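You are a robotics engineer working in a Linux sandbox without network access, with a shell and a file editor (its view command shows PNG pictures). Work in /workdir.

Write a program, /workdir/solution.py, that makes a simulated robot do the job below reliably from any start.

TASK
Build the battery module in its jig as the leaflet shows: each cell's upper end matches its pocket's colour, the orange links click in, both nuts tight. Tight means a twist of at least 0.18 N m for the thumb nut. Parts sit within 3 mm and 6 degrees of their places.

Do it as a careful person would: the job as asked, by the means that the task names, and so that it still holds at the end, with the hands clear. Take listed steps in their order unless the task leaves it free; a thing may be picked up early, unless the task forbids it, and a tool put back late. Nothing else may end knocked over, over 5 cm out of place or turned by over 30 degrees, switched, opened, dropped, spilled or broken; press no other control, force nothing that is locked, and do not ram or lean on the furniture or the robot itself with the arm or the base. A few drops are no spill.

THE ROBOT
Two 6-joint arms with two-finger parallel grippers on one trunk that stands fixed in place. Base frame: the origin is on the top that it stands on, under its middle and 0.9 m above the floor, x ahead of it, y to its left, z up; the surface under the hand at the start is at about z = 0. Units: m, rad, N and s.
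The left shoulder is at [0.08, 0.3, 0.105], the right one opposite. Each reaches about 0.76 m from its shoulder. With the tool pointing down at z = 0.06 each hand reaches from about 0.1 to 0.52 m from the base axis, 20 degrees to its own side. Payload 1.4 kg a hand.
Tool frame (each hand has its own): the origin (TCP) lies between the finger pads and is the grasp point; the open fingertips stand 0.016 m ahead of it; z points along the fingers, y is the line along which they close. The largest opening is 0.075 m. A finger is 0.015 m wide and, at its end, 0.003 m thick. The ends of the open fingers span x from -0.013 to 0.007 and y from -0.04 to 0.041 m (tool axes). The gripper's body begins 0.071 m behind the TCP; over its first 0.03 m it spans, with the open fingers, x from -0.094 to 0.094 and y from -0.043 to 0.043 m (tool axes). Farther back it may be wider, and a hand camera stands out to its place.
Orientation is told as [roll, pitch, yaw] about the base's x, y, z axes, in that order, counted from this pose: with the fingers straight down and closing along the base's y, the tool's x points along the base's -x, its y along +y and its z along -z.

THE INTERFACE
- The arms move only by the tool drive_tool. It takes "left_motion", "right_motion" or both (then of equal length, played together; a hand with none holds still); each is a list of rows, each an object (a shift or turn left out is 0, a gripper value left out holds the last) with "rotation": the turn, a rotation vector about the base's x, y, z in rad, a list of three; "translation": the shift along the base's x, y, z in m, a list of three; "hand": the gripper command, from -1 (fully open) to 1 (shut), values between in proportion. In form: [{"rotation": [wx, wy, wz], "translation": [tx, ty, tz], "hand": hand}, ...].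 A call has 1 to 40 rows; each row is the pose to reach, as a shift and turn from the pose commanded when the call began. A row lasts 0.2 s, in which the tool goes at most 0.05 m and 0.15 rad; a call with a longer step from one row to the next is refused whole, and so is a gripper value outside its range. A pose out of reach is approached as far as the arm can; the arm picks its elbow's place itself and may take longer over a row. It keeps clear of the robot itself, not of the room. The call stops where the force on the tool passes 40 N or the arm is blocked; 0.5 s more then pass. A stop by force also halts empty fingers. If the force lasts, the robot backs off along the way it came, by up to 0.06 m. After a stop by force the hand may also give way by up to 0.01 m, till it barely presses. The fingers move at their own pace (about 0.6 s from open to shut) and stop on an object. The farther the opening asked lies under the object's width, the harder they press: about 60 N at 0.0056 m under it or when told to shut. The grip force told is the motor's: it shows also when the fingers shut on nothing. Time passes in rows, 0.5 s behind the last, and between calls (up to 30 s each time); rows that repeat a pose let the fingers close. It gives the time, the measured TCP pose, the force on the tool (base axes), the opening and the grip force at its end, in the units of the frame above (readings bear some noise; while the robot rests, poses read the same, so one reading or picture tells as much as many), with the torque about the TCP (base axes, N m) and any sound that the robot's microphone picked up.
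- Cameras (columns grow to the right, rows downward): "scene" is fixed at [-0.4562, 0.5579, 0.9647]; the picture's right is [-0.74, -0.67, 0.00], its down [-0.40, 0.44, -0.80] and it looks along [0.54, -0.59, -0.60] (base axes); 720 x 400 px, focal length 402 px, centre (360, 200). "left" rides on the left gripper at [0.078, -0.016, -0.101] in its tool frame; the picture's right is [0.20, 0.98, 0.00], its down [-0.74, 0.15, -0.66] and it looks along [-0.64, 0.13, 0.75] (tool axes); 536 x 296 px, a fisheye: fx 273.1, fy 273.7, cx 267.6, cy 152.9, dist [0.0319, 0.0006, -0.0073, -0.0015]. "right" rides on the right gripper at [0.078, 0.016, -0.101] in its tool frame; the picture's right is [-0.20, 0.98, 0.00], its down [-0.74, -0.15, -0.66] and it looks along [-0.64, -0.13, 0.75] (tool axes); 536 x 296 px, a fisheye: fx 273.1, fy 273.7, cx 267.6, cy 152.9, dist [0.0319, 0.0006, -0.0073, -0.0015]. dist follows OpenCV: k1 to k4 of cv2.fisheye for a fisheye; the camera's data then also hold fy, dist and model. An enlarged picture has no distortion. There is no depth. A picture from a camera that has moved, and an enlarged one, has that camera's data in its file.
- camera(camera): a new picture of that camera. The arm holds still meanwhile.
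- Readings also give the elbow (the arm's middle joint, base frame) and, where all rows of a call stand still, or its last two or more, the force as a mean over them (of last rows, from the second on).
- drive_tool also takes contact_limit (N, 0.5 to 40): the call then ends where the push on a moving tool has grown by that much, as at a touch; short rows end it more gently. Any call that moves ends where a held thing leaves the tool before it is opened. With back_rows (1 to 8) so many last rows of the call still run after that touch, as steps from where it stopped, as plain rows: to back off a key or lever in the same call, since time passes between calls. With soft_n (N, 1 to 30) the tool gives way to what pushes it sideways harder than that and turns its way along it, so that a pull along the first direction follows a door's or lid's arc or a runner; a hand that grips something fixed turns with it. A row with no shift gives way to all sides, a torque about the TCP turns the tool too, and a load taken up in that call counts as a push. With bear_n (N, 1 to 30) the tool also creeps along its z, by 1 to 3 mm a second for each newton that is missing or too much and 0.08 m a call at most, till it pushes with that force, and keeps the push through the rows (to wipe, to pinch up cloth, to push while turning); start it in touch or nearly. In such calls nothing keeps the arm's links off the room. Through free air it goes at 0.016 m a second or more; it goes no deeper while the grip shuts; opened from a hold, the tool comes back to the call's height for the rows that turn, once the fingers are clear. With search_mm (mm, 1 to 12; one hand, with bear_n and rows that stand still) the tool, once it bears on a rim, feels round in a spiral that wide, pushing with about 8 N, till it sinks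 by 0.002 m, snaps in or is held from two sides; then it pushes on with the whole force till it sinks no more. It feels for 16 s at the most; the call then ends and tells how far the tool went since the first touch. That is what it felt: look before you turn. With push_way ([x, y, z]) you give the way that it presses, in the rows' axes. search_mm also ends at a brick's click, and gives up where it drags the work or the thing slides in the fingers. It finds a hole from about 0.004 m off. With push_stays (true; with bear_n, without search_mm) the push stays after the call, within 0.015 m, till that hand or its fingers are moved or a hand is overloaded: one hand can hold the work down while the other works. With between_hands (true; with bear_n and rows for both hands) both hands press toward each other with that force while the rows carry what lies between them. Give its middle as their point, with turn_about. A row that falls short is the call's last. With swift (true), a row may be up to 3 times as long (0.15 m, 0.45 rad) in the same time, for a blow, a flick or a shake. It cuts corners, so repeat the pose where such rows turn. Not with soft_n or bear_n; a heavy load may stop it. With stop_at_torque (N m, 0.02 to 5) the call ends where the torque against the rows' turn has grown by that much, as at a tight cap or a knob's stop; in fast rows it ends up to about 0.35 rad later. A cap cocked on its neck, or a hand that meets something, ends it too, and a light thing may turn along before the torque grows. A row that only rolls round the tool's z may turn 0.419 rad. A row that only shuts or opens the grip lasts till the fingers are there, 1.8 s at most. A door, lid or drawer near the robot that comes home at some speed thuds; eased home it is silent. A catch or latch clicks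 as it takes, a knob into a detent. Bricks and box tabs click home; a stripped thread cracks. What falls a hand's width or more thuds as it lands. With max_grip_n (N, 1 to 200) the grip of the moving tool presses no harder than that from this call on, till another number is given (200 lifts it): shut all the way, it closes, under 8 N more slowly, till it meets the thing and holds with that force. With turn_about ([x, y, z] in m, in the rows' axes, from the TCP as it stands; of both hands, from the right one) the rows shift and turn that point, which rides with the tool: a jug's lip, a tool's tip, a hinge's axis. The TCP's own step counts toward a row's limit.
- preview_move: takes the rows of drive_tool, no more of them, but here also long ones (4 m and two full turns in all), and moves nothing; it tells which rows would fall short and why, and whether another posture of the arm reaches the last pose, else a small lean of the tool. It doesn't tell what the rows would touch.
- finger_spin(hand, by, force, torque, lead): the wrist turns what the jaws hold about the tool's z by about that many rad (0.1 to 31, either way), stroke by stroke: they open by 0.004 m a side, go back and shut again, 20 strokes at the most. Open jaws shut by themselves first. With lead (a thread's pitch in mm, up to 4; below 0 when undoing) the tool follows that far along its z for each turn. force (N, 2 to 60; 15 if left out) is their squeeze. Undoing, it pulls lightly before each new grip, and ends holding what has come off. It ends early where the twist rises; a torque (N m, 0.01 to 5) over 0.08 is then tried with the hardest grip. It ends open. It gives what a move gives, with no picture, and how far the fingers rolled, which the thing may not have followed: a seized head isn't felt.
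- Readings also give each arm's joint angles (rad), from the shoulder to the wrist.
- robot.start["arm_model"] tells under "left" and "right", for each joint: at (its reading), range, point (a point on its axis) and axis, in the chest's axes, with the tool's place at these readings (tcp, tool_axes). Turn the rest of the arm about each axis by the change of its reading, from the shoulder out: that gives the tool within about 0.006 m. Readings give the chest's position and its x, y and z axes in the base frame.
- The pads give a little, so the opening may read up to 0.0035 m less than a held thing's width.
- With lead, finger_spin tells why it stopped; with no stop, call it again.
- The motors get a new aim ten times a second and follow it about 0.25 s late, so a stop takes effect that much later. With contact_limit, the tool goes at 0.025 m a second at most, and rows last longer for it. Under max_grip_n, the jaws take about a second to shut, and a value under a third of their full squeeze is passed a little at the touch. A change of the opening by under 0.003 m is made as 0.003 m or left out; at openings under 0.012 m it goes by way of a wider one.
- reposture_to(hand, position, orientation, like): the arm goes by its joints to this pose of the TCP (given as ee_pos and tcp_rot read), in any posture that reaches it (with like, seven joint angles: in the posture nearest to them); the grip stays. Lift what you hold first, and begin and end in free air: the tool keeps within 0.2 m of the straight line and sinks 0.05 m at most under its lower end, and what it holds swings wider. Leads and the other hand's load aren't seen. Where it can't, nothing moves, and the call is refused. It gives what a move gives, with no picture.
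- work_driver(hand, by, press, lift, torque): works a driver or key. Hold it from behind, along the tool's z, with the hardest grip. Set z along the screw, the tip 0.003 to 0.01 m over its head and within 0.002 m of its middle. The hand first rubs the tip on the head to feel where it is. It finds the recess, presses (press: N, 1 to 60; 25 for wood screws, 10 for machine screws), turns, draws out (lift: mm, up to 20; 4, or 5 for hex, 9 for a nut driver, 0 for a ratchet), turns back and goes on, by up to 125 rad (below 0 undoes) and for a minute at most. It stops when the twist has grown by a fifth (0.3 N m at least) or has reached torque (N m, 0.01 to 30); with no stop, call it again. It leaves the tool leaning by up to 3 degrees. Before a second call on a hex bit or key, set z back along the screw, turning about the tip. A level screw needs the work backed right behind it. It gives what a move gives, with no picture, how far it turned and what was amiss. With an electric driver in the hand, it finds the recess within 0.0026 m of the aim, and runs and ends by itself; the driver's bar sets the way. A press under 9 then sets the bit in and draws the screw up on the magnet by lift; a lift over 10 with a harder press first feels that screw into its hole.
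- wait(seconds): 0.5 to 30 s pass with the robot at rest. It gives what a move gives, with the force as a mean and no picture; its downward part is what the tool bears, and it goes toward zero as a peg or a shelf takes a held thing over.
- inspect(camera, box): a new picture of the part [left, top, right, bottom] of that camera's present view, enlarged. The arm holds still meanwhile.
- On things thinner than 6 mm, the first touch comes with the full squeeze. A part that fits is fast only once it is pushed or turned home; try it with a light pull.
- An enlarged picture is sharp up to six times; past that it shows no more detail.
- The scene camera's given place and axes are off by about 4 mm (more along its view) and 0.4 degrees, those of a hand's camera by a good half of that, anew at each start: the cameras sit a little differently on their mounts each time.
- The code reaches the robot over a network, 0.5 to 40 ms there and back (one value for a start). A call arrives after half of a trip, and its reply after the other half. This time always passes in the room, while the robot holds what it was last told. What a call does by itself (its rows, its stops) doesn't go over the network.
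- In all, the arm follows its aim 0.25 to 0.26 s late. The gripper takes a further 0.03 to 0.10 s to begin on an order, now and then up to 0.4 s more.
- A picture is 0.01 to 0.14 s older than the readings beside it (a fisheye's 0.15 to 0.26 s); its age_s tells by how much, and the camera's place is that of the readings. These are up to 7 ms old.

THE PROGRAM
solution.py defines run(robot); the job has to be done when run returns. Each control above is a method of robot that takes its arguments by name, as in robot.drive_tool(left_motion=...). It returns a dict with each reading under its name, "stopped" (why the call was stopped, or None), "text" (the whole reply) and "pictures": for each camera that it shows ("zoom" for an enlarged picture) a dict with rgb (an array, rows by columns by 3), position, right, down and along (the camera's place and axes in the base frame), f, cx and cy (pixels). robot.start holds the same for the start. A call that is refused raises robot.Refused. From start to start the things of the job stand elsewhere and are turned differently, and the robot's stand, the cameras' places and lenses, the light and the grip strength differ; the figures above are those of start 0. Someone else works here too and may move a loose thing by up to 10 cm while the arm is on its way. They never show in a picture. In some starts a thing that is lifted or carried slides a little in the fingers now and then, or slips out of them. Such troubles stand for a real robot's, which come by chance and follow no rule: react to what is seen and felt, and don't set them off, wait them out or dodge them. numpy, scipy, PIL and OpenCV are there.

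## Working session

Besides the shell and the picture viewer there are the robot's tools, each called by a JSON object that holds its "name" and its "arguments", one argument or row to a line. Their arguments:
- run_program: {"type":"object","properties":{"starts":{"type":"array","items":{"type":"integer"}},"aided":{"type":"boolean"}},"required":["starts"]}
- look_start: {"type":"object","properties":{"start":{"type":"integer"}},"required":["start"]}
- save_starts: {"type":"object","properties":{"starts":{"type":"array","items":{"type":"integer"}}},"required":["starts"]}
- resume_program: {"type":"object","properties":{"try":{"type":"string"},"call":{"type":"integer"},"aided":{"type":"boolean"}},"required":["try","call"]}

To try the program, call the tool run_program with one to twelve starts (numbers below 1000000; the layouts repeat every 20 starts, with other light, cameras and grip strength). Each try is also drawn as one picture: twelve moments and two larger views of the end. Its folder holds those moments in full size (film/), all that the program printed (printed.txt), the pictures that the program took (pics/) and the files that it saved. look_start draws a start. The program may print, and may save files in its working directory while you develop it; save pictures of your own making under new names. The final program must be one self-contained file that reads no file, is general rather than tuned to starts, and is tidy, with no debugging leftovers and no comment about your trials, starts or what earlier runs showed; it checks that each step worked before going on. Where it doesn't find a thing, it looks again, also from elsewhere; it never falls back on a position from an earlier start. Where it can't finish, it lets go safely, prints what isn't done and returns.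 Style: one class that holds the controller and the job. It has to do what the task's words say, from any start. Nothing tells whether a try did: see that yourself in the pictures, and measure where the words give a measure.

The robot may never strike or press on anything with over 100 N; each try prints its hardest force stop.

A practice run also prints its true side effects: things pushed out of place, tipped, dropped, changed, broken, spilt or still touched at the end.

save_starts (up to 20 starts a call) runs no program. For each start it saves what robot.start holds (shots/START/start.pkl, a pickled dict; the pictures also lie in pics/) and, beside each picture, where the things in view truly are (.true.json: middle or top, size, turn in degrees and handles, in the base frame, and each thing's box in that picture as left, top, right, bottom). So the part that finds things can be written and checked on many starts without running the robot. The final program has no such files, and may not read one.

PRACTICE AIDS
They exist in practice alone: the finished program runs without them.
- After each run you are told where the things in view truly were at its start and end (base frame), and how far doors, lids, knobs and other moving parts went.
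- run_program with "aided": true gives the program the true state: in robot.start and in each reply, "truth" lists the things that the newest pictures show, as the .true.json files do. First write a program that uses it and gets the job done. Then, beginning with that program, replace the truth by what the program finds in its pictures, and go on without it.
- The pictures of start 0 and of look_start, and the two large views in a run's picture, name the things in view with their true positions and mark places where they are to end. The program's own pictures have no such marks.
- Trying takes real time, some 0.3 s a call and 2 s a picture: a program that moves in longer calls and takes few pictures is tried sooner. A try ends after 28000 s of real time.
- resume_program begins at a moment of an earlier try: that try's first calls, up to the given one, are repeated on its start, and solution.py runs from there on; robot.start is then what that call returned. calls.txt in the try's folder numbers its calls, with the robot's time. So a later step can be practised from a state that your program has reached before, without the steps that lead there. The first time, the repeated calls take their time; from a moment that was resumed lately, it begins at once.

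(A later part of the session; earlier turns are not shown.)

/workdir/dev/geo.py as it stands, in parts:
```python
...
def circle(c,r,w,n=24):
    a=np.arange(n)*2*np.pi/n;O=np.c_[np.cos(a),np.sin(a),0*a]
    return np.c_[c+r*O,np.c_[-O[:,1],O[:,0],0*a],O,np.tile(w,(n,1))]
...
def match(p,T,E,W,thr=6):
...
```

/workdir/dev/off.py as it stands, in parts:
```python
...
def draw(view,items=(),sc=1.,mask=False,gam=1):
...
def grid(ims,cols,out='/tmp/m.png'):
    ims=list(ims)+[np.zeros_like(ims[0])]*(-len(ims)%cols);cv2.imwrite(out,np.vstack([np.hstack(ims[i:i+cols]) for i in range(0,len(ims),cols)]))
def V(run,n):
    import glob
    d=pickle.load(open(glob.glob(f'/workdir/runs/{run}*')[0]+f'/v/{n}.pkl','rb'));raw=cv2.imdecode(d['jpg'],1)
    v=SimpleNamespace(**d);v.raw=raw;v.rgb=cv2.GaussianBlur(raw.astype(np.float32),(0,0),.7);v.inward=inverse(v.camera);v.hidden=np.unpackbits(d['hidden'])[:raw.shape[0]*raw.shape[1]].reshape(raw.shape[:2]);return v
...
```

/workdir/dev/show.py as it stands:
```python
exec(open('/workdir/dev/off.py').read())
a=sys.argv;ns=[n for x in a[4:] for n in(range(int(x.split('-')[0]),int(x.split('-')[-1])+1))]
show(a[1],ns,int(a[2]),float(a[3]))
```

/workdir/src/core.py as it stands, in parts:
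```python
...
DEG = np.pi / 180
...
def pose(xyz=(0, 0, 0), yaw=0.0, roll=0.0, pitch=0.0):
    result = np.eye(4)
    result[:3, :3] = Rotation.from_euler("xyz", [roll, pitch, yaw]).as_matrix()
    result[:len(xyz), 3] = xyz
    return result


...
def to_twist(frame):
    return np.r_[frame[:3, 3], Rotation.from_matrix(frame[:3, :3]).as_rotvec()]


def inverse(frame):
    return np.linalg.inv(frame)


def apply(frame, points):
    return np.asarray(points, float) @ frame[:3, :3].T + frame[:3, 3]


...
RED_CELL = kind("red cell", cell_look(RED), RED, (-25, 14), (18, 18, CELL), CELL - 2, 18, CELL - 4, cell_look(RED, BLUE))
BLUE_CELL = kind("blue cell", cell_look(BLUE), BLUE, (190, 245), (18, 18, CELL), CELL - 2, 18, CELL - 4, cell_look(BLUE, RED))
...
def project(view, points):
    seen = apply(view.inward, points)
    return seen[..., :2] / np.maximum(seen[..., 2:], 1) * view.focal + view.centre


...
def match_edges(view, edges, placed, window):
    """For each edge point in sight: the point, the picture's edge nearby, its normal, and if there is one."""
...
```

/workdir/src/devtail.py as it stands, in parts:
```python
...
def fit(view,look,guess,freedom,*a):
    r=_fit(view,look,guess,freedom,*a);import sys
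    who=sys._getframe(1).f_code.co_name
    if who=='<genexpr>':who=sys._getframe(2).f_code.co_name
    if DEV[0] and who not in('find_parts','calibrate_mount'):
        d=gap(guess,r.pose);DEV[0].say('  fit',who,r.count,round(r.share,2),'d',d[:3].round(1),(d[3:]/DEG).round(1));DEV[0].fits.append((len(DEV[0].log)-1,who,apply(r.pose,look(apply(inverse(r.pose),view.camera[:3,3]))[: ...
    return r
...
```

{"name": "run_program", "arguments": {
  "starts": [0,1,3,4],
  "aided": true
}}

```text
start 0: the program ran to its end; ended at 957 s after 743 calls; force stops 0; side effects: none; picture: runs/023_start0/film.png
truly, at the start (base frame, m): module cell middle [0.284, 0.401, 0.045], turned -90.0 degrees; module cell middle [0.284, 0.329, 0.045], turned -90.0 degrees; module cell middle [0.284, 0.365, 0.045], turned -90.0 degrees; module cell middle [0.284, 0.293, 0.045], turned -90.0 degrees; module cell middle [0.284, 0.257, 0.045], turned -90.0 degrees; module cell middle [0.328, 0.401, 0.045], turned -90.0 degrees; module cell middle [0.328, 0.329, 0.045], turned -90.0 degrees; module cell middle [0.328, 0.365, 0.045], turned -90.0 degrees; module cell middle [0.328, 0.293, 0.045], turned -90.0 degrees; module cell middle [0.328, 0.257, 0.045], turned -90.0 degrees; upper cell holder middle [0.356, 0.127, 0.018], turned -90.0 degrees; protection board middle [0.386, 0.329, 0.023], turned -90.0 degrees; module lid middle [0.382, -0.214, 0.026], turned -90.0 degrees; cell link middle [0.286, -0.132, 0.019], turned -90.0 degrees; cell link middle [0.286, -0.17, 0.019], turned -90.0 degrees; cell link middle [0.286, -0.208, 0.019], turned -90.0 degrees
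truly, at the end (base frame, m): module cell middle [0.272, 0.156, 0.05], turned -89.0 degrees; module cell middle [0.272, 0.072, 0.05], turned -119.0 degrees; module cell middle [0.272, 0.1, 0.05], turned -45.0 degrees; module cell middle [0.24, 0.156, 0.05], turned -90.0 degrees; module cell middle [0.239, 0.071, 0.05], turned -90.0 degrees; module cell middle [0.273, 0.183, 0.05], turned -89.0 degrees; module cell middle [0.24, 0.184, 0.05], turned -88.0 degrees; module cell middle [0.273, 0.127, 0.05], turned -88.0 degrees; module cell middle [0.239, 0.128, 0.05], turned -89.0 degrees; module cell middle [0.239, 0.1, 0.05], turned 0.0 degrees; upper cell holder middle [0.256, 0.128, 0.08], turned -90.0 degrees; protection board middle [0.256, 0.128, 0.097], turned -90.0 degrees; module lid middle [0.256, 0.128, 0.1], turned -90.0 degrees; thumb nut middle [0.224, -0.136, 0.019], turned -90.0 degrees; thumb nut middle [0.224, -0.184, 0.019], turned -90.0 degrees; battery kit board middle [0.314, 0.054, 0.014], turned -90.0 degrees
^^^^^^^^
  File "solution.py", line 1113, in build_in
    self.fetch(kind)
    ~~~~~~~~~~^^^^^^
  File "solution.py", line 939, in fetch
    elif self.take(self.main, part):
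         ~~~~~~~~~^^^^^^^^^^^^^^^^^
  File "solution.py", line 1193, in w
    r=getattr(ModuleBuilder,name)(s,*a,**k);s.say('<<',name,r if isinstance(r,(bool,np.bool_)) else '');s.tag=old;return r
  File "solution.py", line 816, in take
    self.travel(hand, self.overhead(hand, frame), WIDEST)
    ~~~~~~~~~~~^^^^^^^^^^^^^^^^^^^^^^^^^^^^^^^^^^^^^^^^^^
  File "solution.py", line 602, in travel
    raise RuntimeError(f"the {hand} hand does not get where it is sent")
RuntimeError: the left hand does not get where it is sent

cpu 24 pics 169

start 1: the program ran to its end; ended at 264 s after 213 calls; force stops 0; side effects: module cell is still touched; picture: runs/023_start1/film.png
truly, at the start (base frame, m): module cell middle [0.284, 0.401, 0.045], turned -90.0 degrees; module cell middle [0.284, 0.329, 0.045], turned -90.0 degrees; module cell middle [0.284, 0.365, 0.045], turned -90.0 degrees; module cell middle [0.284, 0.293, 0.045], turned -90.0 degrees; module cell middle [0.284, 0.257, 0.045], turned -90.0 degrees; module cell middle [0.328, 0.401, 0.045], turned -90.0 degrees; module cell middle [0.328, 0.329, 0.045], turned -90.0 degrees; module cell middle [0.328, 0.365, 0.045], turned -90.0 degrees; module cell middle [0.328, 0.293, 0.045], turned -90.0 degrees; module cell middle [0.328, 0.257, 0.045], turned -90.0 degrees; upper cell holder middle [0.356, 0.127, 0.018], turned -90.0 degrees; protection board middle [0.386, 0.329, 0.023], turned -90.0 degrees; module lid middle [0.382, -0.214, 0.026], turned -90.0 degrees; cell link middle [0.286, -0.132, 0.019], turned -90.0 degrees; cell link middle [0.286, -0.17, 0.019], turned -90.0 degrees; cell link middle [0.286, -0.208, 0.019], turned -90.0 degrees
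truly, at the end (base frame, m): module cell middle [0.272, 0.155, 0.05], turned -88.0 degrees; module cell middle [0.284, 0.329, 0.045], turned -90.0 degrees; module cell middle [0.273, 0.099, 0.05], turned -46.0 degrees; module cell middle [0.241, 0.157, 0.071], turned -93.0 degrees; module cell middle [0.239, 0.071, 0.05], turned -84.0 degrees; module cell middle [0.328, 0.401, 0.045], turned -90.0 degrees; module cell middle [0.24, 0.183, 0.05], turned -90.0 degrees; module cell middle [0.328, 0.365, 0.045], turned -90.0 degrees; module cell middle [0.24, 0.127, 0.05], turned -90.0 degrees; module cell middle [0.24, 0.099, 0.05], turned -1.0 degrees; upper cell holder middle [0.356, 0.127, 0.018], turned -90.0 degrees; protection board middle [0.386, 0.329, 0.023], turned -90.0 degrees; module lid middle [0.382, -0.214, 0.026], turned -90.0 degrees; cell link middle [0.286, -0.132, 0.019], turned -90.0 degrees; cell link middle [0.286, -0.17, 0.019], turned -90.0 degrees; cell link middle [0.286, -0.208, 0.019], turned -90.0 degrees
^^^^^^^^^^^^^^^^^^^^^^^^^^^^^^^^^^^^^^^^^^^^^^^^^^^^^^^^^^^^^^^^^^^^^^^^^^^^^^^^^^^^^^^^^^
  File "solution.py", line 1114, in build_in
    if insert(seat):
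       ~~~~~~^^^^^^
  File "solution.py", line 1193, in w
    r=getattr(ModuleBuilder,name)(s,*a,**k);s.say('<<',name,r if isinstance(r,(bool,np.bool_)) else '');s.tag=old;return r
  File "solution.py", line 1000, in insert_cell
    if not self.align(seat @ pose(offset[:2]), 19, 0.9):
           ~~~~~~~~~~^^^^^^^^^^^^^^^^^^^^^^^^^^^^^^^^^^
  File "solution.py", line 983, in align
    raise RuntimeError(f"the held {self.arms[hand].held.kind.name} does not show in the picture")
RuntimeError: the held blue cell does not show in the picture

cpu 10 pics 62

start 3: the program ran to its end; ended at 341 s after 276 calls; force stops 0; side effects: module cell is still touched; picture: runs/023_start3/film.png
truly, at the start (base frame, m): module cell middle [0.284, 0.401, 0.045], turned -90.0 degrees; module cell middle [0.284, 0.329, 0.045], turned -90.0 degrees; module cell middle [0.284, 0.365, 0.045], turned -90.0 degrees; module cell middle [0.284, 0.293, 0.045], turned -90.0 degrees; module cell middle [0.284, 0.257, 0.045], turned -90.0 degrees; module cell middle [0.328, 0.401, 0.045], turned -90.0 degrees; module cell middle [0.328, 0.329, 0.045], turned -90.0 degrees; module cell middle [0.328, 0.365, 0.045], turned -90.0 degrees; module cell middle [0.328, 0.293, 0.045], turned -90.0 degrees; module cell middle [0.328, 0.257, 0.045], turned -90.0 degrees; upper cell holder middle [0.356, 0.127, 0.018], turned -90.0 degrees; protection board middle [0.386, 0.329, 0.023], turned -90.0 degrees; module lid middle [0.382, -0.214, 0.026], turned -90.0 degrees; cell link middle [0.286, -0.132, 0.019], turned -90.0 degrees; cell link middle [0.286, -0.17, 0.019], turned -90.0 degrees; cell link middle [0.286, -0.208, 0.019], turned -90.0 degrees
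truly, at the end (base frame, m): module cell middle [0.273, 0.155, 0.05], turned -88.0 degrees; module cell middle [0.273, 0.071, 0.05], turned -118.0 degrees; module cell middle [0.272, 0.099, 0.05], turned -43.0 degrees; module cell middle [0.24, 0.155, 0.05], turned -91.0 degrees; module cell middle [0.239, 0.071, 0.05], turned -86.0 degrees; module cell middle [0.328, 0.401, 0.045], turned -90.0 degrees; module cell middle [0.24, 0.183, 0.05], turned -92.0 degrees; module cell middle [0.274, 0.127, 0.069], turned -90.0 degrees; module cell middle [0.239, 0.127, 0.05], turned -90.0 degrees; module cell middle [0.24, 0.1, 0.05], turned -75.0 degrees; upper cell holder middle [0.356, 0.127, 0.018], turned -90.0 degrees; protection board middle [0.386, 0.329, 0.023], turned -90.0 degrees; module lid middle [0.382, -0.214, 0.026], turned -90.0 degrees; cell link middle [0.286, -0.132, 0.019], turned -90.0 degrees; cell link middle [0.286, -0.17, 0.019], turned -90.0 degrees; cell link middle [0.286, -0.208, 0.019], turned -90.0 degrees
^^^^^^^^^^^^^^^^^^^^^^^^^^^^^^^^^^^^^^^^^^^^^^^^^^^^^^^^^^^^^^^^^^^^^^^^^^^^^^^^^^^^^^^^^^
  File "solution.py", line 1114, in build_in
    if insert(seat):
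       ~~~~~~^^^^^^
  File "solution.py", line 1193, in w
    r=getattr(ModuleBuilder,name)(s,*a,**k);s.say('<<',name,r if isinstance(r,(bool,np.bool_)) else '');s.tag=old;return r
  File "solution.py", line 1000, in insert_cell
    if not self.align(seat @ pose(offset[:2]), 19, 0.9):
           ~~~~~~~~~~^^^^^^^^^^^^^^^^^^^^^^^^^^^^^^^^^^
  File "solution.py", line 983, in align
    raise RuntimeError(f"the held {self.arms[hand].held.kind.name} does not show in the picture")
RuntimeError: the held blue cell does not show in the picture

cpu 12 pics 74

start 4: the program ran to its end; ended at 264 s after 210 calls; force stops 0; side effects: module cell is still touched; picture: runs/023_start4/film.png
truly, at the start (base frame, m): module cell middle [0.284, 0.401, 0.045], turned -90.0 degrees; module cell middle [0.284, 0.329, 0.045], turned -90.0 degrees; module cell middle [0.284, 0.365, 0.045], turned -90.0 degrees; module cell middle [0.284, 0.293, 0.045], turned -90.0 degrees; module cell middle [0.284, 0.257, 0.045], turned -90.0 degrees; module cell middle [0.328, 0.401, 0.045], turned -90.0 degrees; module cell middle [0.328, 0.329, 0.045], turned -90.0 degrees; module cell middle [0.328, 0.365, 0.045], turned -90.0 degrees; module cell middle [0.328, 0.293, 0.045], turned -90.0 degrees; module cell middle [0.328, 0.257, 0.045], turned -90.0 degrees; upper cell holder middle [0.356, 0.127, 0.018], turned -90.0 degrees; protection board middle [0.386, 0.329, 0.023], turned -90.0 degrees; module lid middle [0.382, -0.214, 0.026], turned -90.0 degrees; cell link middle [0.286, -0.132, 0.019], turned -90.0 degrees; cell link middle [0.286, -0.17, 0.019], turned -90.0 degrees; cell link middle [0.286, -0.208, 0.019], turned -90.0 degrees
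truly, at the end (base frame, m): module cell middle [0.273, 0.155, 0.05], turned -92.0 degrees; module cell middle [0.284, 0.329, 0.045], turned -90.0 degrees; module cell middle [0.272, 0.099, 0.05], turned -49.0 degrees; module cell middle [0.24, 0.157, 0.071], turned -89.0 degrees; module cell middle [0.239, 0.071, 0.05], turned -30.0 degrees; module cell middle [0.328, 0.401, 0.045], turned -90.0 degrees; module cell middle [0.24, 0.183, 0.05], turned -92.0 degrees; module cell middle [0.328, 0.365, 0.045], turned -90.0 degrees; module cell middle [0.24, 0.127, 0.05], turned -87.0 degrees; module cell middle [0.24, 0.099, 0.05], turned -75.0 degrees; upper cell holder middle [0.356, 0.127, 0.018], turned -90.0 degrees; protection board middle [0.386, 0.329, 0.023], turned -90.0 degrees; module lid middle [0.382, -0.214, 0.026], turned -90.0 degrees; cell link middle [0.286, -0.132, 0.019], turned -90.0 degrees; cell link middle [0.286, -0.17, 0.019], turned -90.0 degrees; cell link middle [0.286, -0.208, 0.019], turned -90.0 degrees
^^^^^^^^^^^^^^^^^^^^^^^^^^^^^^^^^^^^^^^^^^^^^^^^^^^^^^^^^^^^^^^^^^^^^^^^^^^^^^^^^^^^^^^^^^
  File "solution.py", line 1114, in build_in
    if insert(seat):
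       ~~~~~~^^^^^^
  File "solution.py", line 1193, in w
    r=getattr(ModuleBuilder,name)(s,*a,**k);s.say('<<',name,r if isinstance(r,(bool,np.bool_)) else '');s.tag=old;return r
  File "solution.py", line 1000, in insert_cell
    if not self.align(seat @ pose(offset[:2]), 19, 0.9):
           ~~~~~~~~~~^^^^^^^^^^^^^^^^^^^^^^^^^^^^^^^^^^
  File "solution.py", line 983, in align
    raise RuntimeError(f"the held {self.arms[hand].held.kind.name} does not show in the picture")
RuntimeError: the held blue cell does not show in the picture

cpu 10 pics 61
```

```bash
cd /workdir; cat > dev/sum.sh <<'E'
#!/bin/bash
for d in /workdir/runs/$1*; do echo "== $(basename $d): $(tail -1 $d/dev.txt | cut -c1-100) $(grep -c '<< take False' $d/dev.txt) failed takes"; grep -E "${2:-Error|thud|crack|left the|stopped|force on|False}" $d/dev.txt | sed -E 's/slack \[[^]]*\] \[[^]]*\] //; s/ +/ /g; s/\[ /[/g; s/ \]/]/g' | cut -c1-${3:-200} | head -${4:-12}; done
E
chmod +x dev/sum.sh; dev/sum.sh 023
```

```text
== 023_start0:  1 failed takes
[408 t510 p101] << take False
 raise RuntimeError(f"the {hand} hand does not get where it is sent")
RuntimeError: the left hand does not get where it is sent
== 023_start1:  0 failed takes
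 raise RuntimeError(f"the held {self.arms[hand].held.kind.name} does not show in the picture")
RuntimeError: the held blue cell does not show in the picture
== 023_start3:  0 failed takes
 raise RuntimeError(f"the held {self.arms[hand].held.kind.name} does not show in the picture")
RuntimeError: the held blue cell does not show in the picture
== 023_start4:  0 failed takes
 raise RuntimeError(f"the held {self.arms[hand].held.kind.name} does not show in the picture")
RuntimeError: the held blue cell does not show in the picture
```

```bash
cd /workdir; for s in 1 3 4; do echo == $s; grep -v "^ \|^Trace\|^Runt\|^$" runs/023_start$s/dev.txt | grep "fit gauge" | awk '{print $3,$6,$7}' | tr '\n' ';' | sed 's/p\([0-9]*\)\]/\1:/g' | cut -c1-900; echo; done; grep -v "^ \|^Trace\|^Runt\|^$" runs/023_start0/dev.txt | tail -12 | sed -E 's/ +/ /g; s/\[ /[/g; s/ \]/]/g' | cut -c1-260; python3 - <<'E'
exec(open('/workdir/dev/off.py').read())
ims=[]
for s,n in((1,61),(3,73),(4,60)):
    for k in(n-1,n):
        v=V(f'023_start{s}',k);v.rgb=v.raw;ims.append(draw(v,sc=.75))
grid(ims[::2]+ims[1::2],3)
E
```

```text
== 1
24: 42 0.63;24: 13 0.2;24: 17 0.27;24: 42 0.63;24: 38 0.57;24: 26 0.39;24: 15 0.22;24: 33 0.48;24: 46 0.68;24: 20 0.29;24: 19 0.28;24: 5 0.07;24: 14 0.19;24: 13 0.18;24: 8 0.11;24: 8 0.11;25: 47 0.69;25: 16 0.25;25: 51 0.75;25: 47 0.69;25: 18 0.26;25: 26 0.38;25: 18 0.26;25: 37 0.54;25: 38 0.54;25: 20 0.29;25: 12 0.17;25: 4 0.06;25: 15 0.2;25: 9 0.12;25: 7 0.09;25: 6 0.08;30: 42 0.62;30: 16 0.26;30: 30 0.44;30: 42 0.62;30: 36 0.54;30: 19 0.28;30: 5 0.07;30: 21 0.3;30: 40 0.57;30: 29 0.42;30: 16 0.23;30: 5 0.07;30: 22 0.31;30: 18 0.26;30: 10 0.14;30: 5 0.07;31: 42 0.62;31: 22 0.33;31: 37 0.54;31: 42 0.62;31: 19 0.28;31: 28 0.41;31: 9 0.13;31: 24 0.34;31: 32 0.46;31: 15 0.21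;31: 16 0.23;31: 5 0.07;31: 22 0.31;31: 11 0.15;31: 12 0.17;31: 11 0.15;36: 39 0.57;36: 17 0.27;36: 24 0.36;36: 39 0.57;36: 33 0.49;36: 26 0.37;36: 16 0.23;36: 24 0.34;36: 41 0.58;36: 17 0.24;36: 19 0.27;36: 0 0.0;36: 2

== 3
24: 43 0.63;24: 14 0.21;24: 40 0.59;24: 43 0.63;24: 31 0.46;24: 28 0.41;24: 14 0.21;24: 30 0.43;24: 38 0.54;24: 18 0.25;24: 15 0.21;24: 7 0.1;24: 19 0.27;24: 11 0.15;24: 10 0.14;24: 15 0.21;25: 47 0.69;25: 12 0.18;25: 47 0.69;25: 47 0.69;25: 37 0.54;25: 23 0.33;25: 12 0.17;25: 34 0.47;25: 36 0.51;25: 17 0.24;25: 20 0.28;25: 13 0.18;25: 18 0.25;25: 16 0.23;25: 15 0.21;25: 9 0.12;30: 47 0.67;30: 15 0.22;30: 41 0.59;30: 47 0.67;30: 31 0.44;30: 28 0.39;30: 7 0.1;30: 29 0.41;30: 38 0.54;30: 14 0.19;30: 12 0.17;30: 6 0.08;30: 16 0.22;30: 18 0.25;30: 8 0.11;30: 13 0.18;31: 51 0.73;36: 47 0.66;36: 16 0.24;36: 38 0.54;36: 47 0.66;36: 27 0.38;36: 31 0.44;36: 7 0.1;36: 15 0.21;36: 40 0.56;36: 19 0.26;36: 17 0.23;36: 6 0.08;36: 20 0.28;36: 17 0.23;36: 6 0.08;36: 10 0.14;37: 48 0.69;37: 11 0.17;37: 48 0.69;37: 48 0.69;37: 36 0.51;37: 23 0.33;37: 14 0.2;37: 33 0.46;37: 35 0.49;37: 14 0.2;37: 21 0.3;37

== 4
24: 45 0.63;24: 15 0.22;24: 35 0.49;24: 45 0.63;24: 32 0.45;24: 29 0.41;24: 16 0.23;24: 38 0.54;24: 45 0.63;24: 20 0.28;24: 14 0.19;24: 0 0.0;24: 22 0.3;24: 16 0.22;24: 10 0.14;24: 14 0.19;25: 43 0.61;25: 20 0.29;25: 48 0.68;25: 43 0.61;25: 34 0.48;25: 28 0.39;25: 17 0.24;25: 24 0.34;25: 34 0.48;25: 23 0.32;25: 25 0.35;25: 4 0.06;25: 22 0.3;25: 15 0.2;25: 11 0.15;25: 6 0.08;30: 45 0.63;30: 16 0.23;30: 43 0.61;30: 45 0.63;30: 28 0.39;30: 28 0.39;30: 22 0.31;30: 33 0.45;30: 44 0.61;30: 25 0.35;30: 15 0.21;30: 6 0.08;30: 16 0.22;30: 15 0.2;30: 9 0.12;30: 13 0.18;31: 46 0.65;31: 16 0.23;31: 41 0.58;31: 46 0.65;31: 24 0.34;31: 26 0.37;31: 20 0.28;31: 34 0.47;31: 35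 0.49;31: 19 0.26;31: 19 0.26;31: 5 0.07;31: 20 0.28;31: 15 0.2;31: 10 0.13;31: 8 0.11;36: 46 0.65;36: 18 0.27;36: 36 0.51;36: 46 0.65;36: 34 0.49;36: 27 0.38;36: 13 0.19;36: 23 0.33;36: 35 0.49;36: 19 0.26;36: 14 0.19;36: 0 0.0;36:

[736 t949 p169] << thread True
[736 t949 p169] AUDIT fit_lid [0.26 0.13] boar(0,1,74;-90,0) cell(-16,29,5;-90,180) cell(-16,57,5;-88,0) cell(-17,-27,5;0,180) cell(-17,-56,5;-90,0) cell(-17,1,5;-89,0) cell(16,-27,5;-45,0) cell(16,-55,5;-119,180) cell(16,29,5;-89,0) cell(17,0,5;-88,180) cell(
[736 t949 p169] CHECKPOINT fit_lid
[736 t949 p169] >> take left thumb nut
[737 t950 p169] l 3 [261.5 128.4 156.9] [0.6 -1.1 -90.5] slack [-0.4 -0.4 0.4] [0.1 -0. 0.1] F [-0.8, 1.0, -1.0] w 67.2 0.0 
[738 t953 p169] l 14 [234. -96.4 93.] [0.5 -0.1 -144.4] slack [0. 0. 0.] [0. 0. 0.] F [-0.3, 2.1, -0.9] w 75.0 0.1 ['left hand out of reach, approached as far as the arm can: row 10 (row 10: the arm would meet the other arm; short by 0.019 m and 0.07 rad)']
[739 t954 p169] l 3 [234.1 -96.6 97.5] [0.2 -0.1 -144.7] slack [-0.1 0.2 -0.3] [-0.2 -0.2 0.3] F [-1.1, 4.0, -2.3] w 75.0 0.0 
[740 t955 p169] l 5 [233.4 -99.3 95.6] [0.3 -0.1 -144.9] slack [0. 0. 0.] [0. 0. 0.] F [-0.1, 3.3, -2.3] w 75.0 0.2 ['left hand out of reach, approached as far as the arm can: row 1 (row 1: the arm would meet the other arm; short by 0.02 m and 0.07 rad)']
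[741 t956 p169] l 5 [233.3 -99.2 95.7] [0.3 -0.1 -144.9] slack [0. 0. 0.] [0. 0. 0.] F [-0.4, 2.5, -0.7] w 75.0 0.1 ['left hand out of reach, approached as far as the arm can: row 1 (row 1: the arm would meet the other arm; short by 0.023 m and 0.087 rad)']
[742 t956 p169] l 5 [233.3 -99.3 95.7] [0.3 -0.1 -144.9] slack [0. 0. 0.] [0. 0. 0.] F [-1.3, 2.8, -1.0] w 75.0 0.0 ['left hand out of reach, approached as far as the arm can: row 1 (row 1: the arm would meet the other arm; short by 0.022 m and 0.087 rad)']
[743 t957 p169] l 5 [233.3 -99.3 95.7] [0.3 -0.1 -145.] slack [0. 0. 0.] [0. 0. 0.] F [-0.3, 2.1, -0.5] w 75.0 0.0 ['left hand out of reach, approached as far as the arm can: row 1 (row 1: the arm would meet the other arm; short by 0.022 m and 0.087 rad)']
[743 t957 p169] Traceback (most recent call last):
```

View /tmp/m.png

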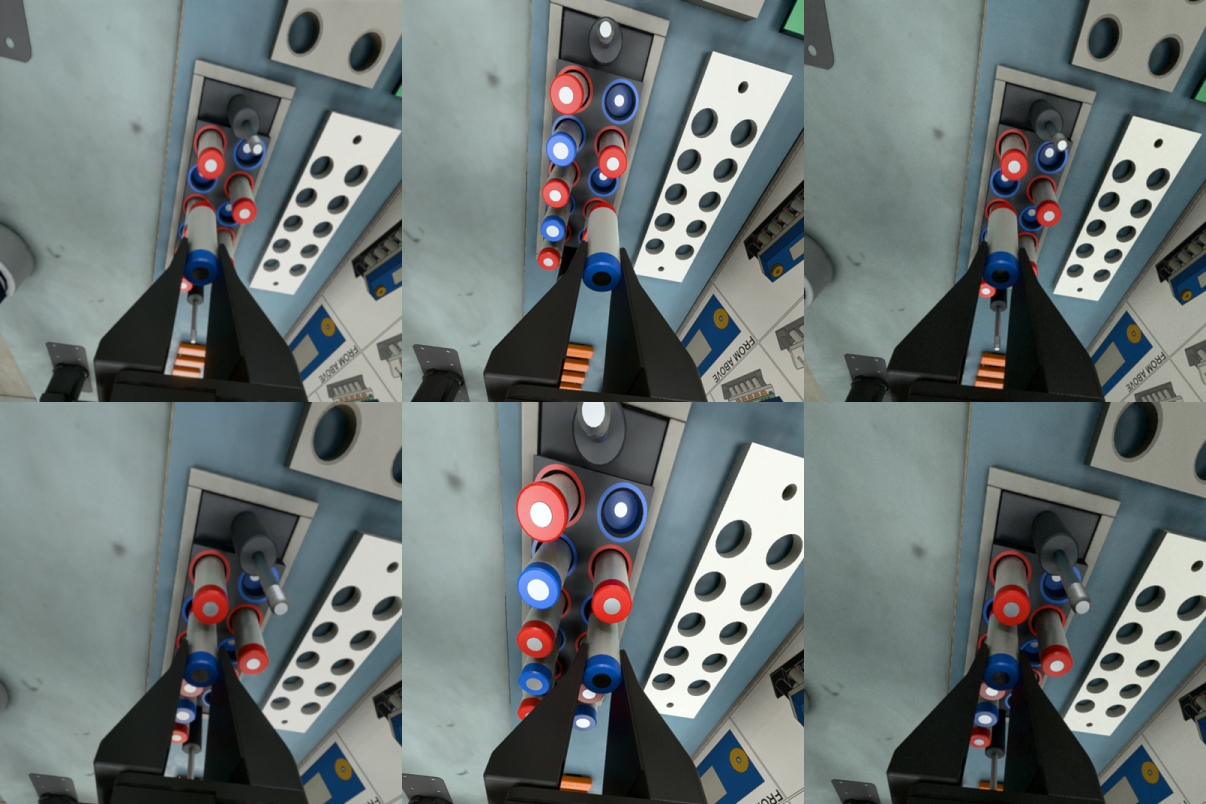

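```bash
cd /workdir; cat > dev/steps.py <<'E'
import sys,re,glob
for d in sorted(glob.glob('/workdir/runs/'+sys.argv[1]+'*')):
    print('==',d.split('/')[-1]);st=[];out=[]
    for l in open(d+'/dev.txt'):
        m=re.match(r'\[(\d+) t(\d+) p(\d+)\] (.*)',l)
        if not m: continue
        n,t,p,r=int(m[1]),int(m[2]),int(m[3]),m[4]
        if r.startswith('>>'): st.append([r[3:].strip(),n,p,0.,''])
        f=re.search(r'F \[([^\]]*)\]',r)
        if f and st:
            st[-1][3]=max(st[-1][3],sum(float(x)**2 for x in f[1].split(','))**.5)
            for w in('snap','thud','crack','out of reach','left the','force on'):
                if w in r: st[-1][4]+='!'+w
        if r.startswith('<<'):
            s=st.pop();name=s[0].replace('left ','L ').replace('right ','R ').replace('insert_','i_').replace(' cell','').replace('protection ','').replace('upper ','').replace('thumb ','')
            if not name.startswith('relay'): out.append(f"{name}@{s[1]}/p{s[2]}:{n-s[1]},{s[3]:.0f}N{s[4]}{' FALSE' if 'False' in r else ''}")
    print('; '.join(out))
E
python3 dev/steps.py 023_start0; grep -n "take False" runs/023_start0/dev.txt;  grep -v "fit gauge" runs/023_start0/dev.txt | grep -B8 -A6 "take False" | sed -E 's/slack \[[^]]*\] \[[^]]*\] //; s/ +/ /g; s/\[ /[/g; s/ \]/]/g' | cut -c1-200
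python3 - <<'E'
exec(open('/workdir/dev/off.py').read())
ims=[]
for s,n,k in((1,23,RED_CELL),(3,24,RED_CELL),(1,60,BLUE_CELL),(3,72,BLUE_CELL)):
    v=V(f'023_start{s}',n);f=fit(v,k.held_look,v.hand@pose([0,0,-k.grip]),(2,2,1.5,3*DEG,3*DEG,.01))
    E=k.held_look(apply(inverse(f.pose),v.camera[:3,3]));P,q,nn,ok=match_edges(v,E,f.pose,2);u=project(v,apply(f.pose,P));miss=np.abs(((u-q)*nn).sum(1))
    c=project(v,apply(f.pose,[[0,0,35]]))[0].astype(int);v.rgb=v.raw;im=draw(v,sc=4,mask=True)
    for a,o,m in zip(u,ok,miss):cv2.circle(im,tuple(((a+.5)*4).astype(int)),2,(0,255,0) if o and m<1.2 else (0,255,255),-1)
    ims.append(im[c[1]*4-300:c[1]*4+400,c[0]*4-150:c[0]*4+150]);print(f.count,f.share,to_twist(inverse(v.hand)@f.pose))
grid(ims,4)
E
```

```text
== 023_start0
prepare@0/p0:32,3N; survey@32/p14:14,6N; take L red@46/p20:15,2N; i_cell@61/p23:13,7N; take L red@74/p26:13,2N; i_cell@87/p29:14,2N; take L red@101/p32:13,4N; i_cell@114/p35:12,2N; take L red@126/p38:13,4N; i_cell@139/p41:12,3N; take L red@151/p44:13,3N; i_cell@164/p47:14,4N; take L blue@178/p50:12,5N; i_cell@190/p53:15,3N; take L blue@205/p56:14,14N; i_cell@219/p59:15,3N; take L blue@234/p63:11,4N; i_cell@245/p66:15,4N; take L blue@260/p69:13,3N; i_cell@273/p72:12,5N; take L blue@285/p75:11,4N; i_cell@296/p78:12,2N; study_module@308/p81:4,2N; take L holder@312/p82:11,5N; thread@323/p85:19,4N; take R link@344/p90:12,3N; set_down right@356/p93:7,2N; take L link@365/p94:11,2N; press_link link@390/p99:10,27N!snap; i_link@376/p97:24,7N; take R link@402/p99:6,2N FALSE; take R link@410/p101:11,2N; set_down right@421/p104:9,5N; take L link@432/p106:10,2N; press_link link@452/p111:7,18N!snap; i_link@442/p109:17,5N; take R link@461/p111:13,2N; set_down right@474/p114:7,2N; take L link@483/p115:13,6N; press_link link@506/p120:9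,24N!snap; i_link@496/p118:19,2N; take R link@517/p120:11,4N; set_down right@528/p123:7,3N; take L link@537/p124:12,2N; press_link link@558/p129:7,18N!snap; i_link@549/p127:16,3N; take R link@567/p129:9,2N; set_down right@576/p132:7,2N; take L link@585/p133:10,2N; press_link link@608/p138:8,22N!snap; i_link@595/p136:21,2N; study_module@616/p138:4,2N; take L board@620/p139:11,2N; thread@631/p142:22,7N; study_module@653/p147:3,2N; take R lid@658/p148:11,5N; set_down right@669/p151:7,3N; take L lid@678/p152:12,5N; thread@690/p155:46,13N
690:[408 t510 p101] << take False
[402 t502 p99] l 12 [249.8 299.1 170.4] [0.4 -0.7 -44.9] F [2.8, -1.7, 0.8] w 0.0 28.8 
[402 t502 p99] >> take right link
[403 t504 p99] r 9 [287.9 -170.6 167.] [0.2 0.1 90.] F [-1.4, -1.3, -1.4] w 75.0 0.0 
[404 t504 p100] noticed lin(289,-209,0) lin(289,-171,-0) lin(289,-247,0) lid(385,-215,-1) thu(227,-138,-0) thu(227,-185,-0)
[405 t507 p100] r 10 [289.1 -170.5 50.4] [-0.1 -0.1 90.] F [-0.5, 0.5, -0.1] w 66.0 0.0 
[406 t508 p100] r 2 [289.1 -171.4 47.8] [-0.1 -0.1 90.] F [0.8, 0.4, 0.4] w 66.0 0.1 
[407 t508 p101] fit track 0 0.0 d [0. 0. 0.] [0. 0. 0.]
[408 t510 p101] r 7 [288.7 -171.3 169.3] [-0.1 -0.1 90.] F [-1.3, -1.5, -1.3] w 66.0 0.1 
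[408 t510 p101] << take False
[409 t512 p101] r 9 [250.5 -299.6 167.8] [-0.1 0.1 45.4] F [0.8, 0.6, 0.7] w 66.0 0.1 
[409 t512 p101] << relay 
[409 t512 p101] >> relay link
[410 t513 p101] l 3 [249.1 299.6 168.2] [0.3 -0.6 -45.3] F [1.3, -0.6, 1.2] w 0.0 28.5 
[410 t513 p101] >> take right link
[411 t516 p101] r 9 [288.7 -210.7 167.5] [0. -0.1 90.] F [-0.9, 0.2, -0.9] w 75.0 0.0 
43 0.6417910447761194 [ -1.86   0.38 -61.67  -0.     0.02  -0.  ]
44 0.6470588235294118 [ -0.51   0.22 -60.73  -0.     0.02  -0.  ]
45 0.6428571428571429 [  0.33   0.84 -61.66   0.02   0.02  -0.  ]
49 0.7101449275362319 [ -0.98   0.62 -61.36   0.     0.03   0.  ]
```

View /tmp/m.png

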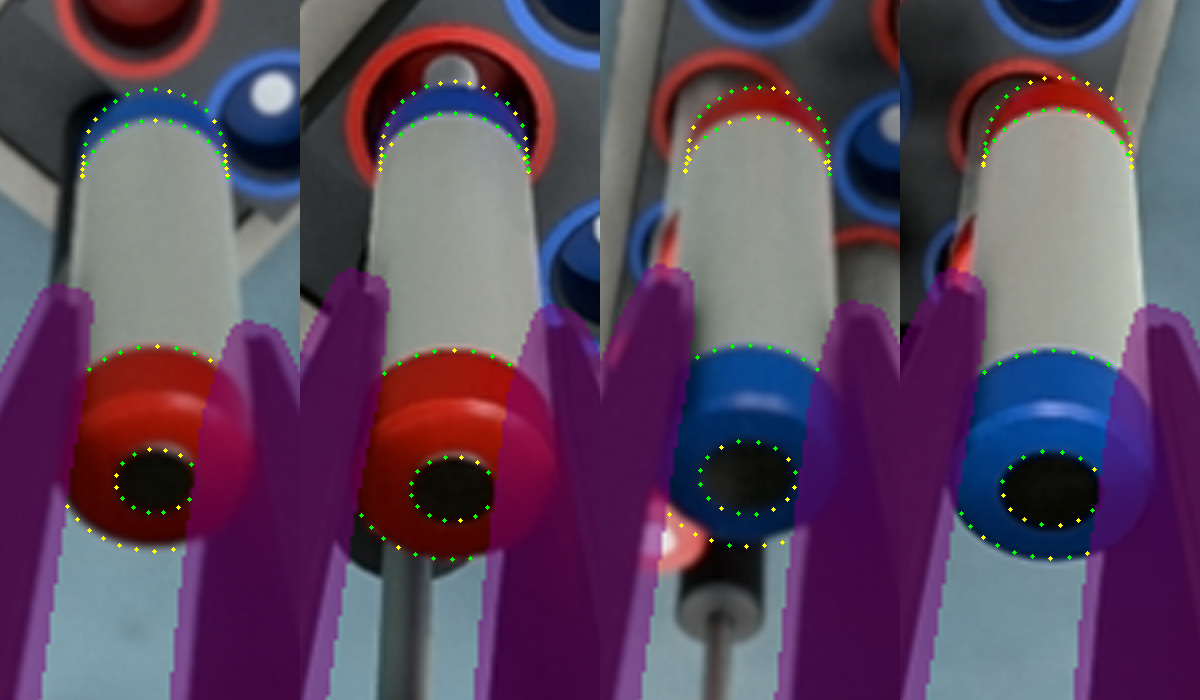

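```bash
cd /workdir; cat > dev/seg.sh <<'E'
#!/bin/bash
# seg.sh RUN firstcall lastcall [width]
awk -v a=$2 -v b=$3 '/^\[[0-9]+ t/{n=substr($1,2)+0; if(n>=a&&n<=b)print}' /workdir/runs/$1/dev.txt | awk '{g=($4=="fit"&&$5=="gauge"); if(!(g&&p))print; p=g}' | sed -E 's/slack \[[^]]*\] \[[^]]*\] //; s/ +/ /g; s/\[ /[/g; s/ \]/]/g; s/^\[([0-9]+) t[0-9]+ (p[0-9]+)\]/\1 \2/' | cut -c1-${4:-150}
E
chmod +x dev/seg.sh; dev/seg.sh 023_start0 653 657; dev/seg.sh 023_start0 690 736 | sed -E 's/ w [0-9.]+ [0-9.]+//'; grep AUDIT runs/023_start0/dev.txt | tail -2; python3 dev/show.py 023_start0 3 .75 147 156-160
```

```text
653 p147 fit track 71 0.65 d [-0.2 -0.3 1.1] [0.1 -0. -0.1]
653 p147 << thread True
653 p147 AUDIT fit_board [0.26 0.13] boar(-1,1,74;-90,0) cell(-17,-28,5;0,180) cell(-17,-56,5;-90,0) cell(-17,0,5;-89,0) cell(-17,28,5;-90,180) cell(-
653 p147 CHECKPOINT fit_board
653 p147 >> study_module
654 p147 l 3 [259.4 127.4 147.9] [0. -0.3 -90.3] F [-1.7, 0.8, -1.3] w 75.0 0.1 
655 p147 l 3 [258.9 128.5 148.] [-0.1 -0.2 -90.3] F [-0.2, 0.2, -1.9] w 75.0 0.1 
656 p148 fit refine_base 75 0.85 d [0.2 0.8 1.] [0.1 -0. -0.]
656 p148 << study_module 
656 p148 >> relay lid
657 p148 l 3 [258.8 128.6 154.9] [-0.1 -0.3 -90.3] F [-1.0, 0.8, -1.0] w 75.0 0.0 
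690 p155 l 6 [330.8 -42.5 59.9] [-0.4 -0. -150.5] F [-0.9, 0.2, -1.9] 
690 p155 << take True
690 p155 >> thread
691 p155 l 10 [337.2 -59.4 175.7] [9.8 8.2 -148.2] F [-1.3, 1.8, -2.1] 
692 p155 l 13 [258.1 126. 160.4] [0.1 0.5 -91.1] F [1.1, -1.1, 0.1] 
693 p155 l 3 [258.5 127.2 156.9] [0.1 0.5 -90.8] F [1.3, -0.8, 1.1] 
694 p155 l 2 [259.7 130.6 158.] [0.3 0.3 -90.3] F [1.8, -2.8, 0.5] 
695 p156 fit gauge 112 0.81 d [-0.2 -0.2 0.2] [-0. -0. -0.]
696 p156 l 3 [258.5 130.2 147.2] [0.1 0.6 -90.6] F [1.2, -2.2, 0.3] 
697 p156 l 2 [259.5 129.7 149.] [0.3 0.3 -90.5] F [-1.4, 0.7, -2.1] 
698 p157 fit gauge 106 0.76 d [0.1 -0. -0.] [-0. -0.3 0.]
699 p157 l 2 [259. 129.5 149.6] [-0.1 0. -90.5] F [-0.9, 0.6, -0.6] 
700 p157 l 8 [259.5 130.2 138.1] [-0.1 0.3 -90.4] F [-3.6, 2.5, -3.0] 
701 p158 fit gauge 96 0.69 d [-0.2 0.3 0.1] [-0. 0.4 -0.]
702 p158 l 6 [259.7 128.1 119.4] [0.1 0.3 -90.4] F [0.7, -1.3, 1.1] 
703 p158 l 8 [259.2 128.2 115.8] [0.4 -0.2 -90.4] F [3.1, -3.2, 11.0] 
704 p159 fit gauge 103 0.74 d [0. 0. -0.] [0.3 0. 0.]
705 p159 l 5 [259. 129.5 148.1] [0.2 -0.1 -90.4] F [-0.8, 1.0, -1.8] 
706 p160 fit gauge 110 0.79 d [0.1 -0.3 -0.1] [-0.1 -0.2 -0.]
707 p160 l 2 [259.1 130.6 147.8] [0.1 0.4 -90.6] F [-1.5, 1.0, -3.2] 
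708 p160 l 2 [259.6 129.3 149.9] [0.2 0.2 -90.7] F [-2.6, 3.4, -4.1] 
709 p160 l 2 [259.7 129.5 149.7] [0.2 0.2 -90.6] F [0.5, -1.4, 0.3] 
710 p160 l 2 [259. 129.7 149.2] [0.1 0.3 -90.3] F [0.8, 0.3, -0.5] 
711 p160 l 8 [259. 129.2 139.4] [0.1 0.3 -90.4] F [-0.5, 0.0, 0.4] 
712 p161 fit gauge 107 0.76 d [0.1 -0. -0.] [-0. -0.1 0.]
713 p161 l 6 [259.3 128.6 119.] [0.2 0.2 -90.4] F [0.6, -1.2, -1.0] 
714 p161 l 8 [258.9 128.4 115.6] [0.5 -0.4 -90.4] F [3.2, -4.4, 10.0] 
715 p162 fit gauge 107 0.76 d [-0.1 0.4 0.2] [0.3 0.2 -0.]
716 p162 l 5 [257.8 130.7 148.1] [0.2 -0.1 -90.5] F [-1.1, 0.9, -2.4] 
717 p162 l 2 [258.7 130.3 149.] [0.2 -0.1 -90.5] F [-1.9, 0.7, -1.4] 
718 p163 fit gauge 109 0.78 d [0. -0.3 -0.1] [0. -0.1 0.]
719 p163 l 2 [259.2 130.5 149.2] [0.1 0. -90.5] F [-0.5, 0.1, -1.7] 
720 p163 l 8 [258.5 130.4 138.2] [0. 0.2 -90.5] F [0.7, -0.4, 0.4] 
721 p164 fit gauge 104 0.75 d [-0.2 0.3 0.2] [0. 0.4 -0.1]
722 p164 l 6 [259.4 128.8 118.5] [0.3 -0.2 -90.5] F [0.6, -1.0, 0.1] 
723 p164 l 8 [259.2 128.7 115.9] [1.1 -0.8 -90.3] F [3.1, -4.5, 11.6] 
724 p165 fit gauge 102 0.73 d [0.3 -0.3 -0.2] [0.4 -0.5 0.1]
725 p165 l 5 [258.5 128.8 148.9] [0.1 -0.4 -90.4] F [-1.1, 1.4, -1.3] 
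726 p165 l 2 [259.2 128.9 148.5] [-0.3 -0.7 -90.9] F [-0.7, -0.1, -1.9] 
727 p165 l 2 [258.9 128.6 149.3] [-0.1 -0.5 -90.4] F [-1.1, 0.5, -1.5] 
728 p166 fit gauge 110 0.79 d [-0.1 0.1 0.2] [0. 0.2 -0.]
729 p166 l 8 [258.9 128.7 138.7] [-0.2 -0.4 -90.4] F [0.5, -0.4, -0.2] 
730 p167 fit gauge 102 0.73 d [-0.1 0.2 0.1] [-0. 0.3 0.]
731 p167 l 6 [259. 128.5 118.6] [0.2 -0.5 -90.5] F [0.1, -0.8, 0.2] 
732 p167 l 8 [259.4 128.5 106.5] [0.5 -0.8 -90.5] F [0.2, -0.4, 3.0] 
733 p168 fit gauge 96 0.69 d [0.3 0. -0.2] [-0.1 -0.7 0.1]
734 p168 l 2 [260.3 127.9 105.8] [0.6 -1.1 -90.4] F [0.0, -0.9, 1.9] 
735 p168 l 6 [261.2 128. 135.6] [0.7 -1.1 -90.4] F [-0.4, 0.1, -1.2] 
736 p169 fit track 127 0.81 d [0.6 -0.5 -0.7] [-0.1 0.1 0.2]
736 p169 << thread True
736 p169 AUDIT fit_lid [0.26 0.13] boar(0,1,74;-90,0) cell(-16,29,5;-90,180) cell(-16,57,5;-88,0) cell(-17,-27,5;0,180) cell(-17,-56,5;-90,0) cell(-17
736 p169 CHECKPOINT fit_lid
736 p169 >> take left thumb nut
[653 t848 p147] AUDIT fit_board [0.26 0.13] boar(-1,1,74;-90,0) cell(-17,-28,5;0,180) cell(-17,-56,5;-90,0) cell(-17,0,5;-89,0) cell(-17,28,5;-90,180) cell(-17,56,5;-88,0) cell(16,-27,5;-45,0) cell(16,-56,5;-119,180) cell(16,28,5;-89,0) cell(17,0,5;-88,180) cell(17,56,5;-89,180) hold(0,1,62;-90,0) link(0,-27,71;-90,0) link(0,-55,71;-90,0) link(0,1,71;-89,0)
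[736 t949 p169] AUDIT fit_lid [0.26 0.13] boar(0,1,74;-90,0) cell(-16,29,5;-90,180) cell(-16,57,5;-88,0) cell(-17,-27,5;0,180) cell(-17,-56,5;-90,0) cell(-17,1,5;-89,0) cell(16,-27,5;-45,0) cell(16,-55,5;-119,180) cell(16,29,5;-89,0) cell(17,0,5;-88,180) cell(17,56,5;-89,180) hold(0,1,62;-90,0) lid(0,1,74;-90,0) link(0,-27,71;-90,0) link(0,-55,71;-90,0) link(0,1,71;-89,0)
```

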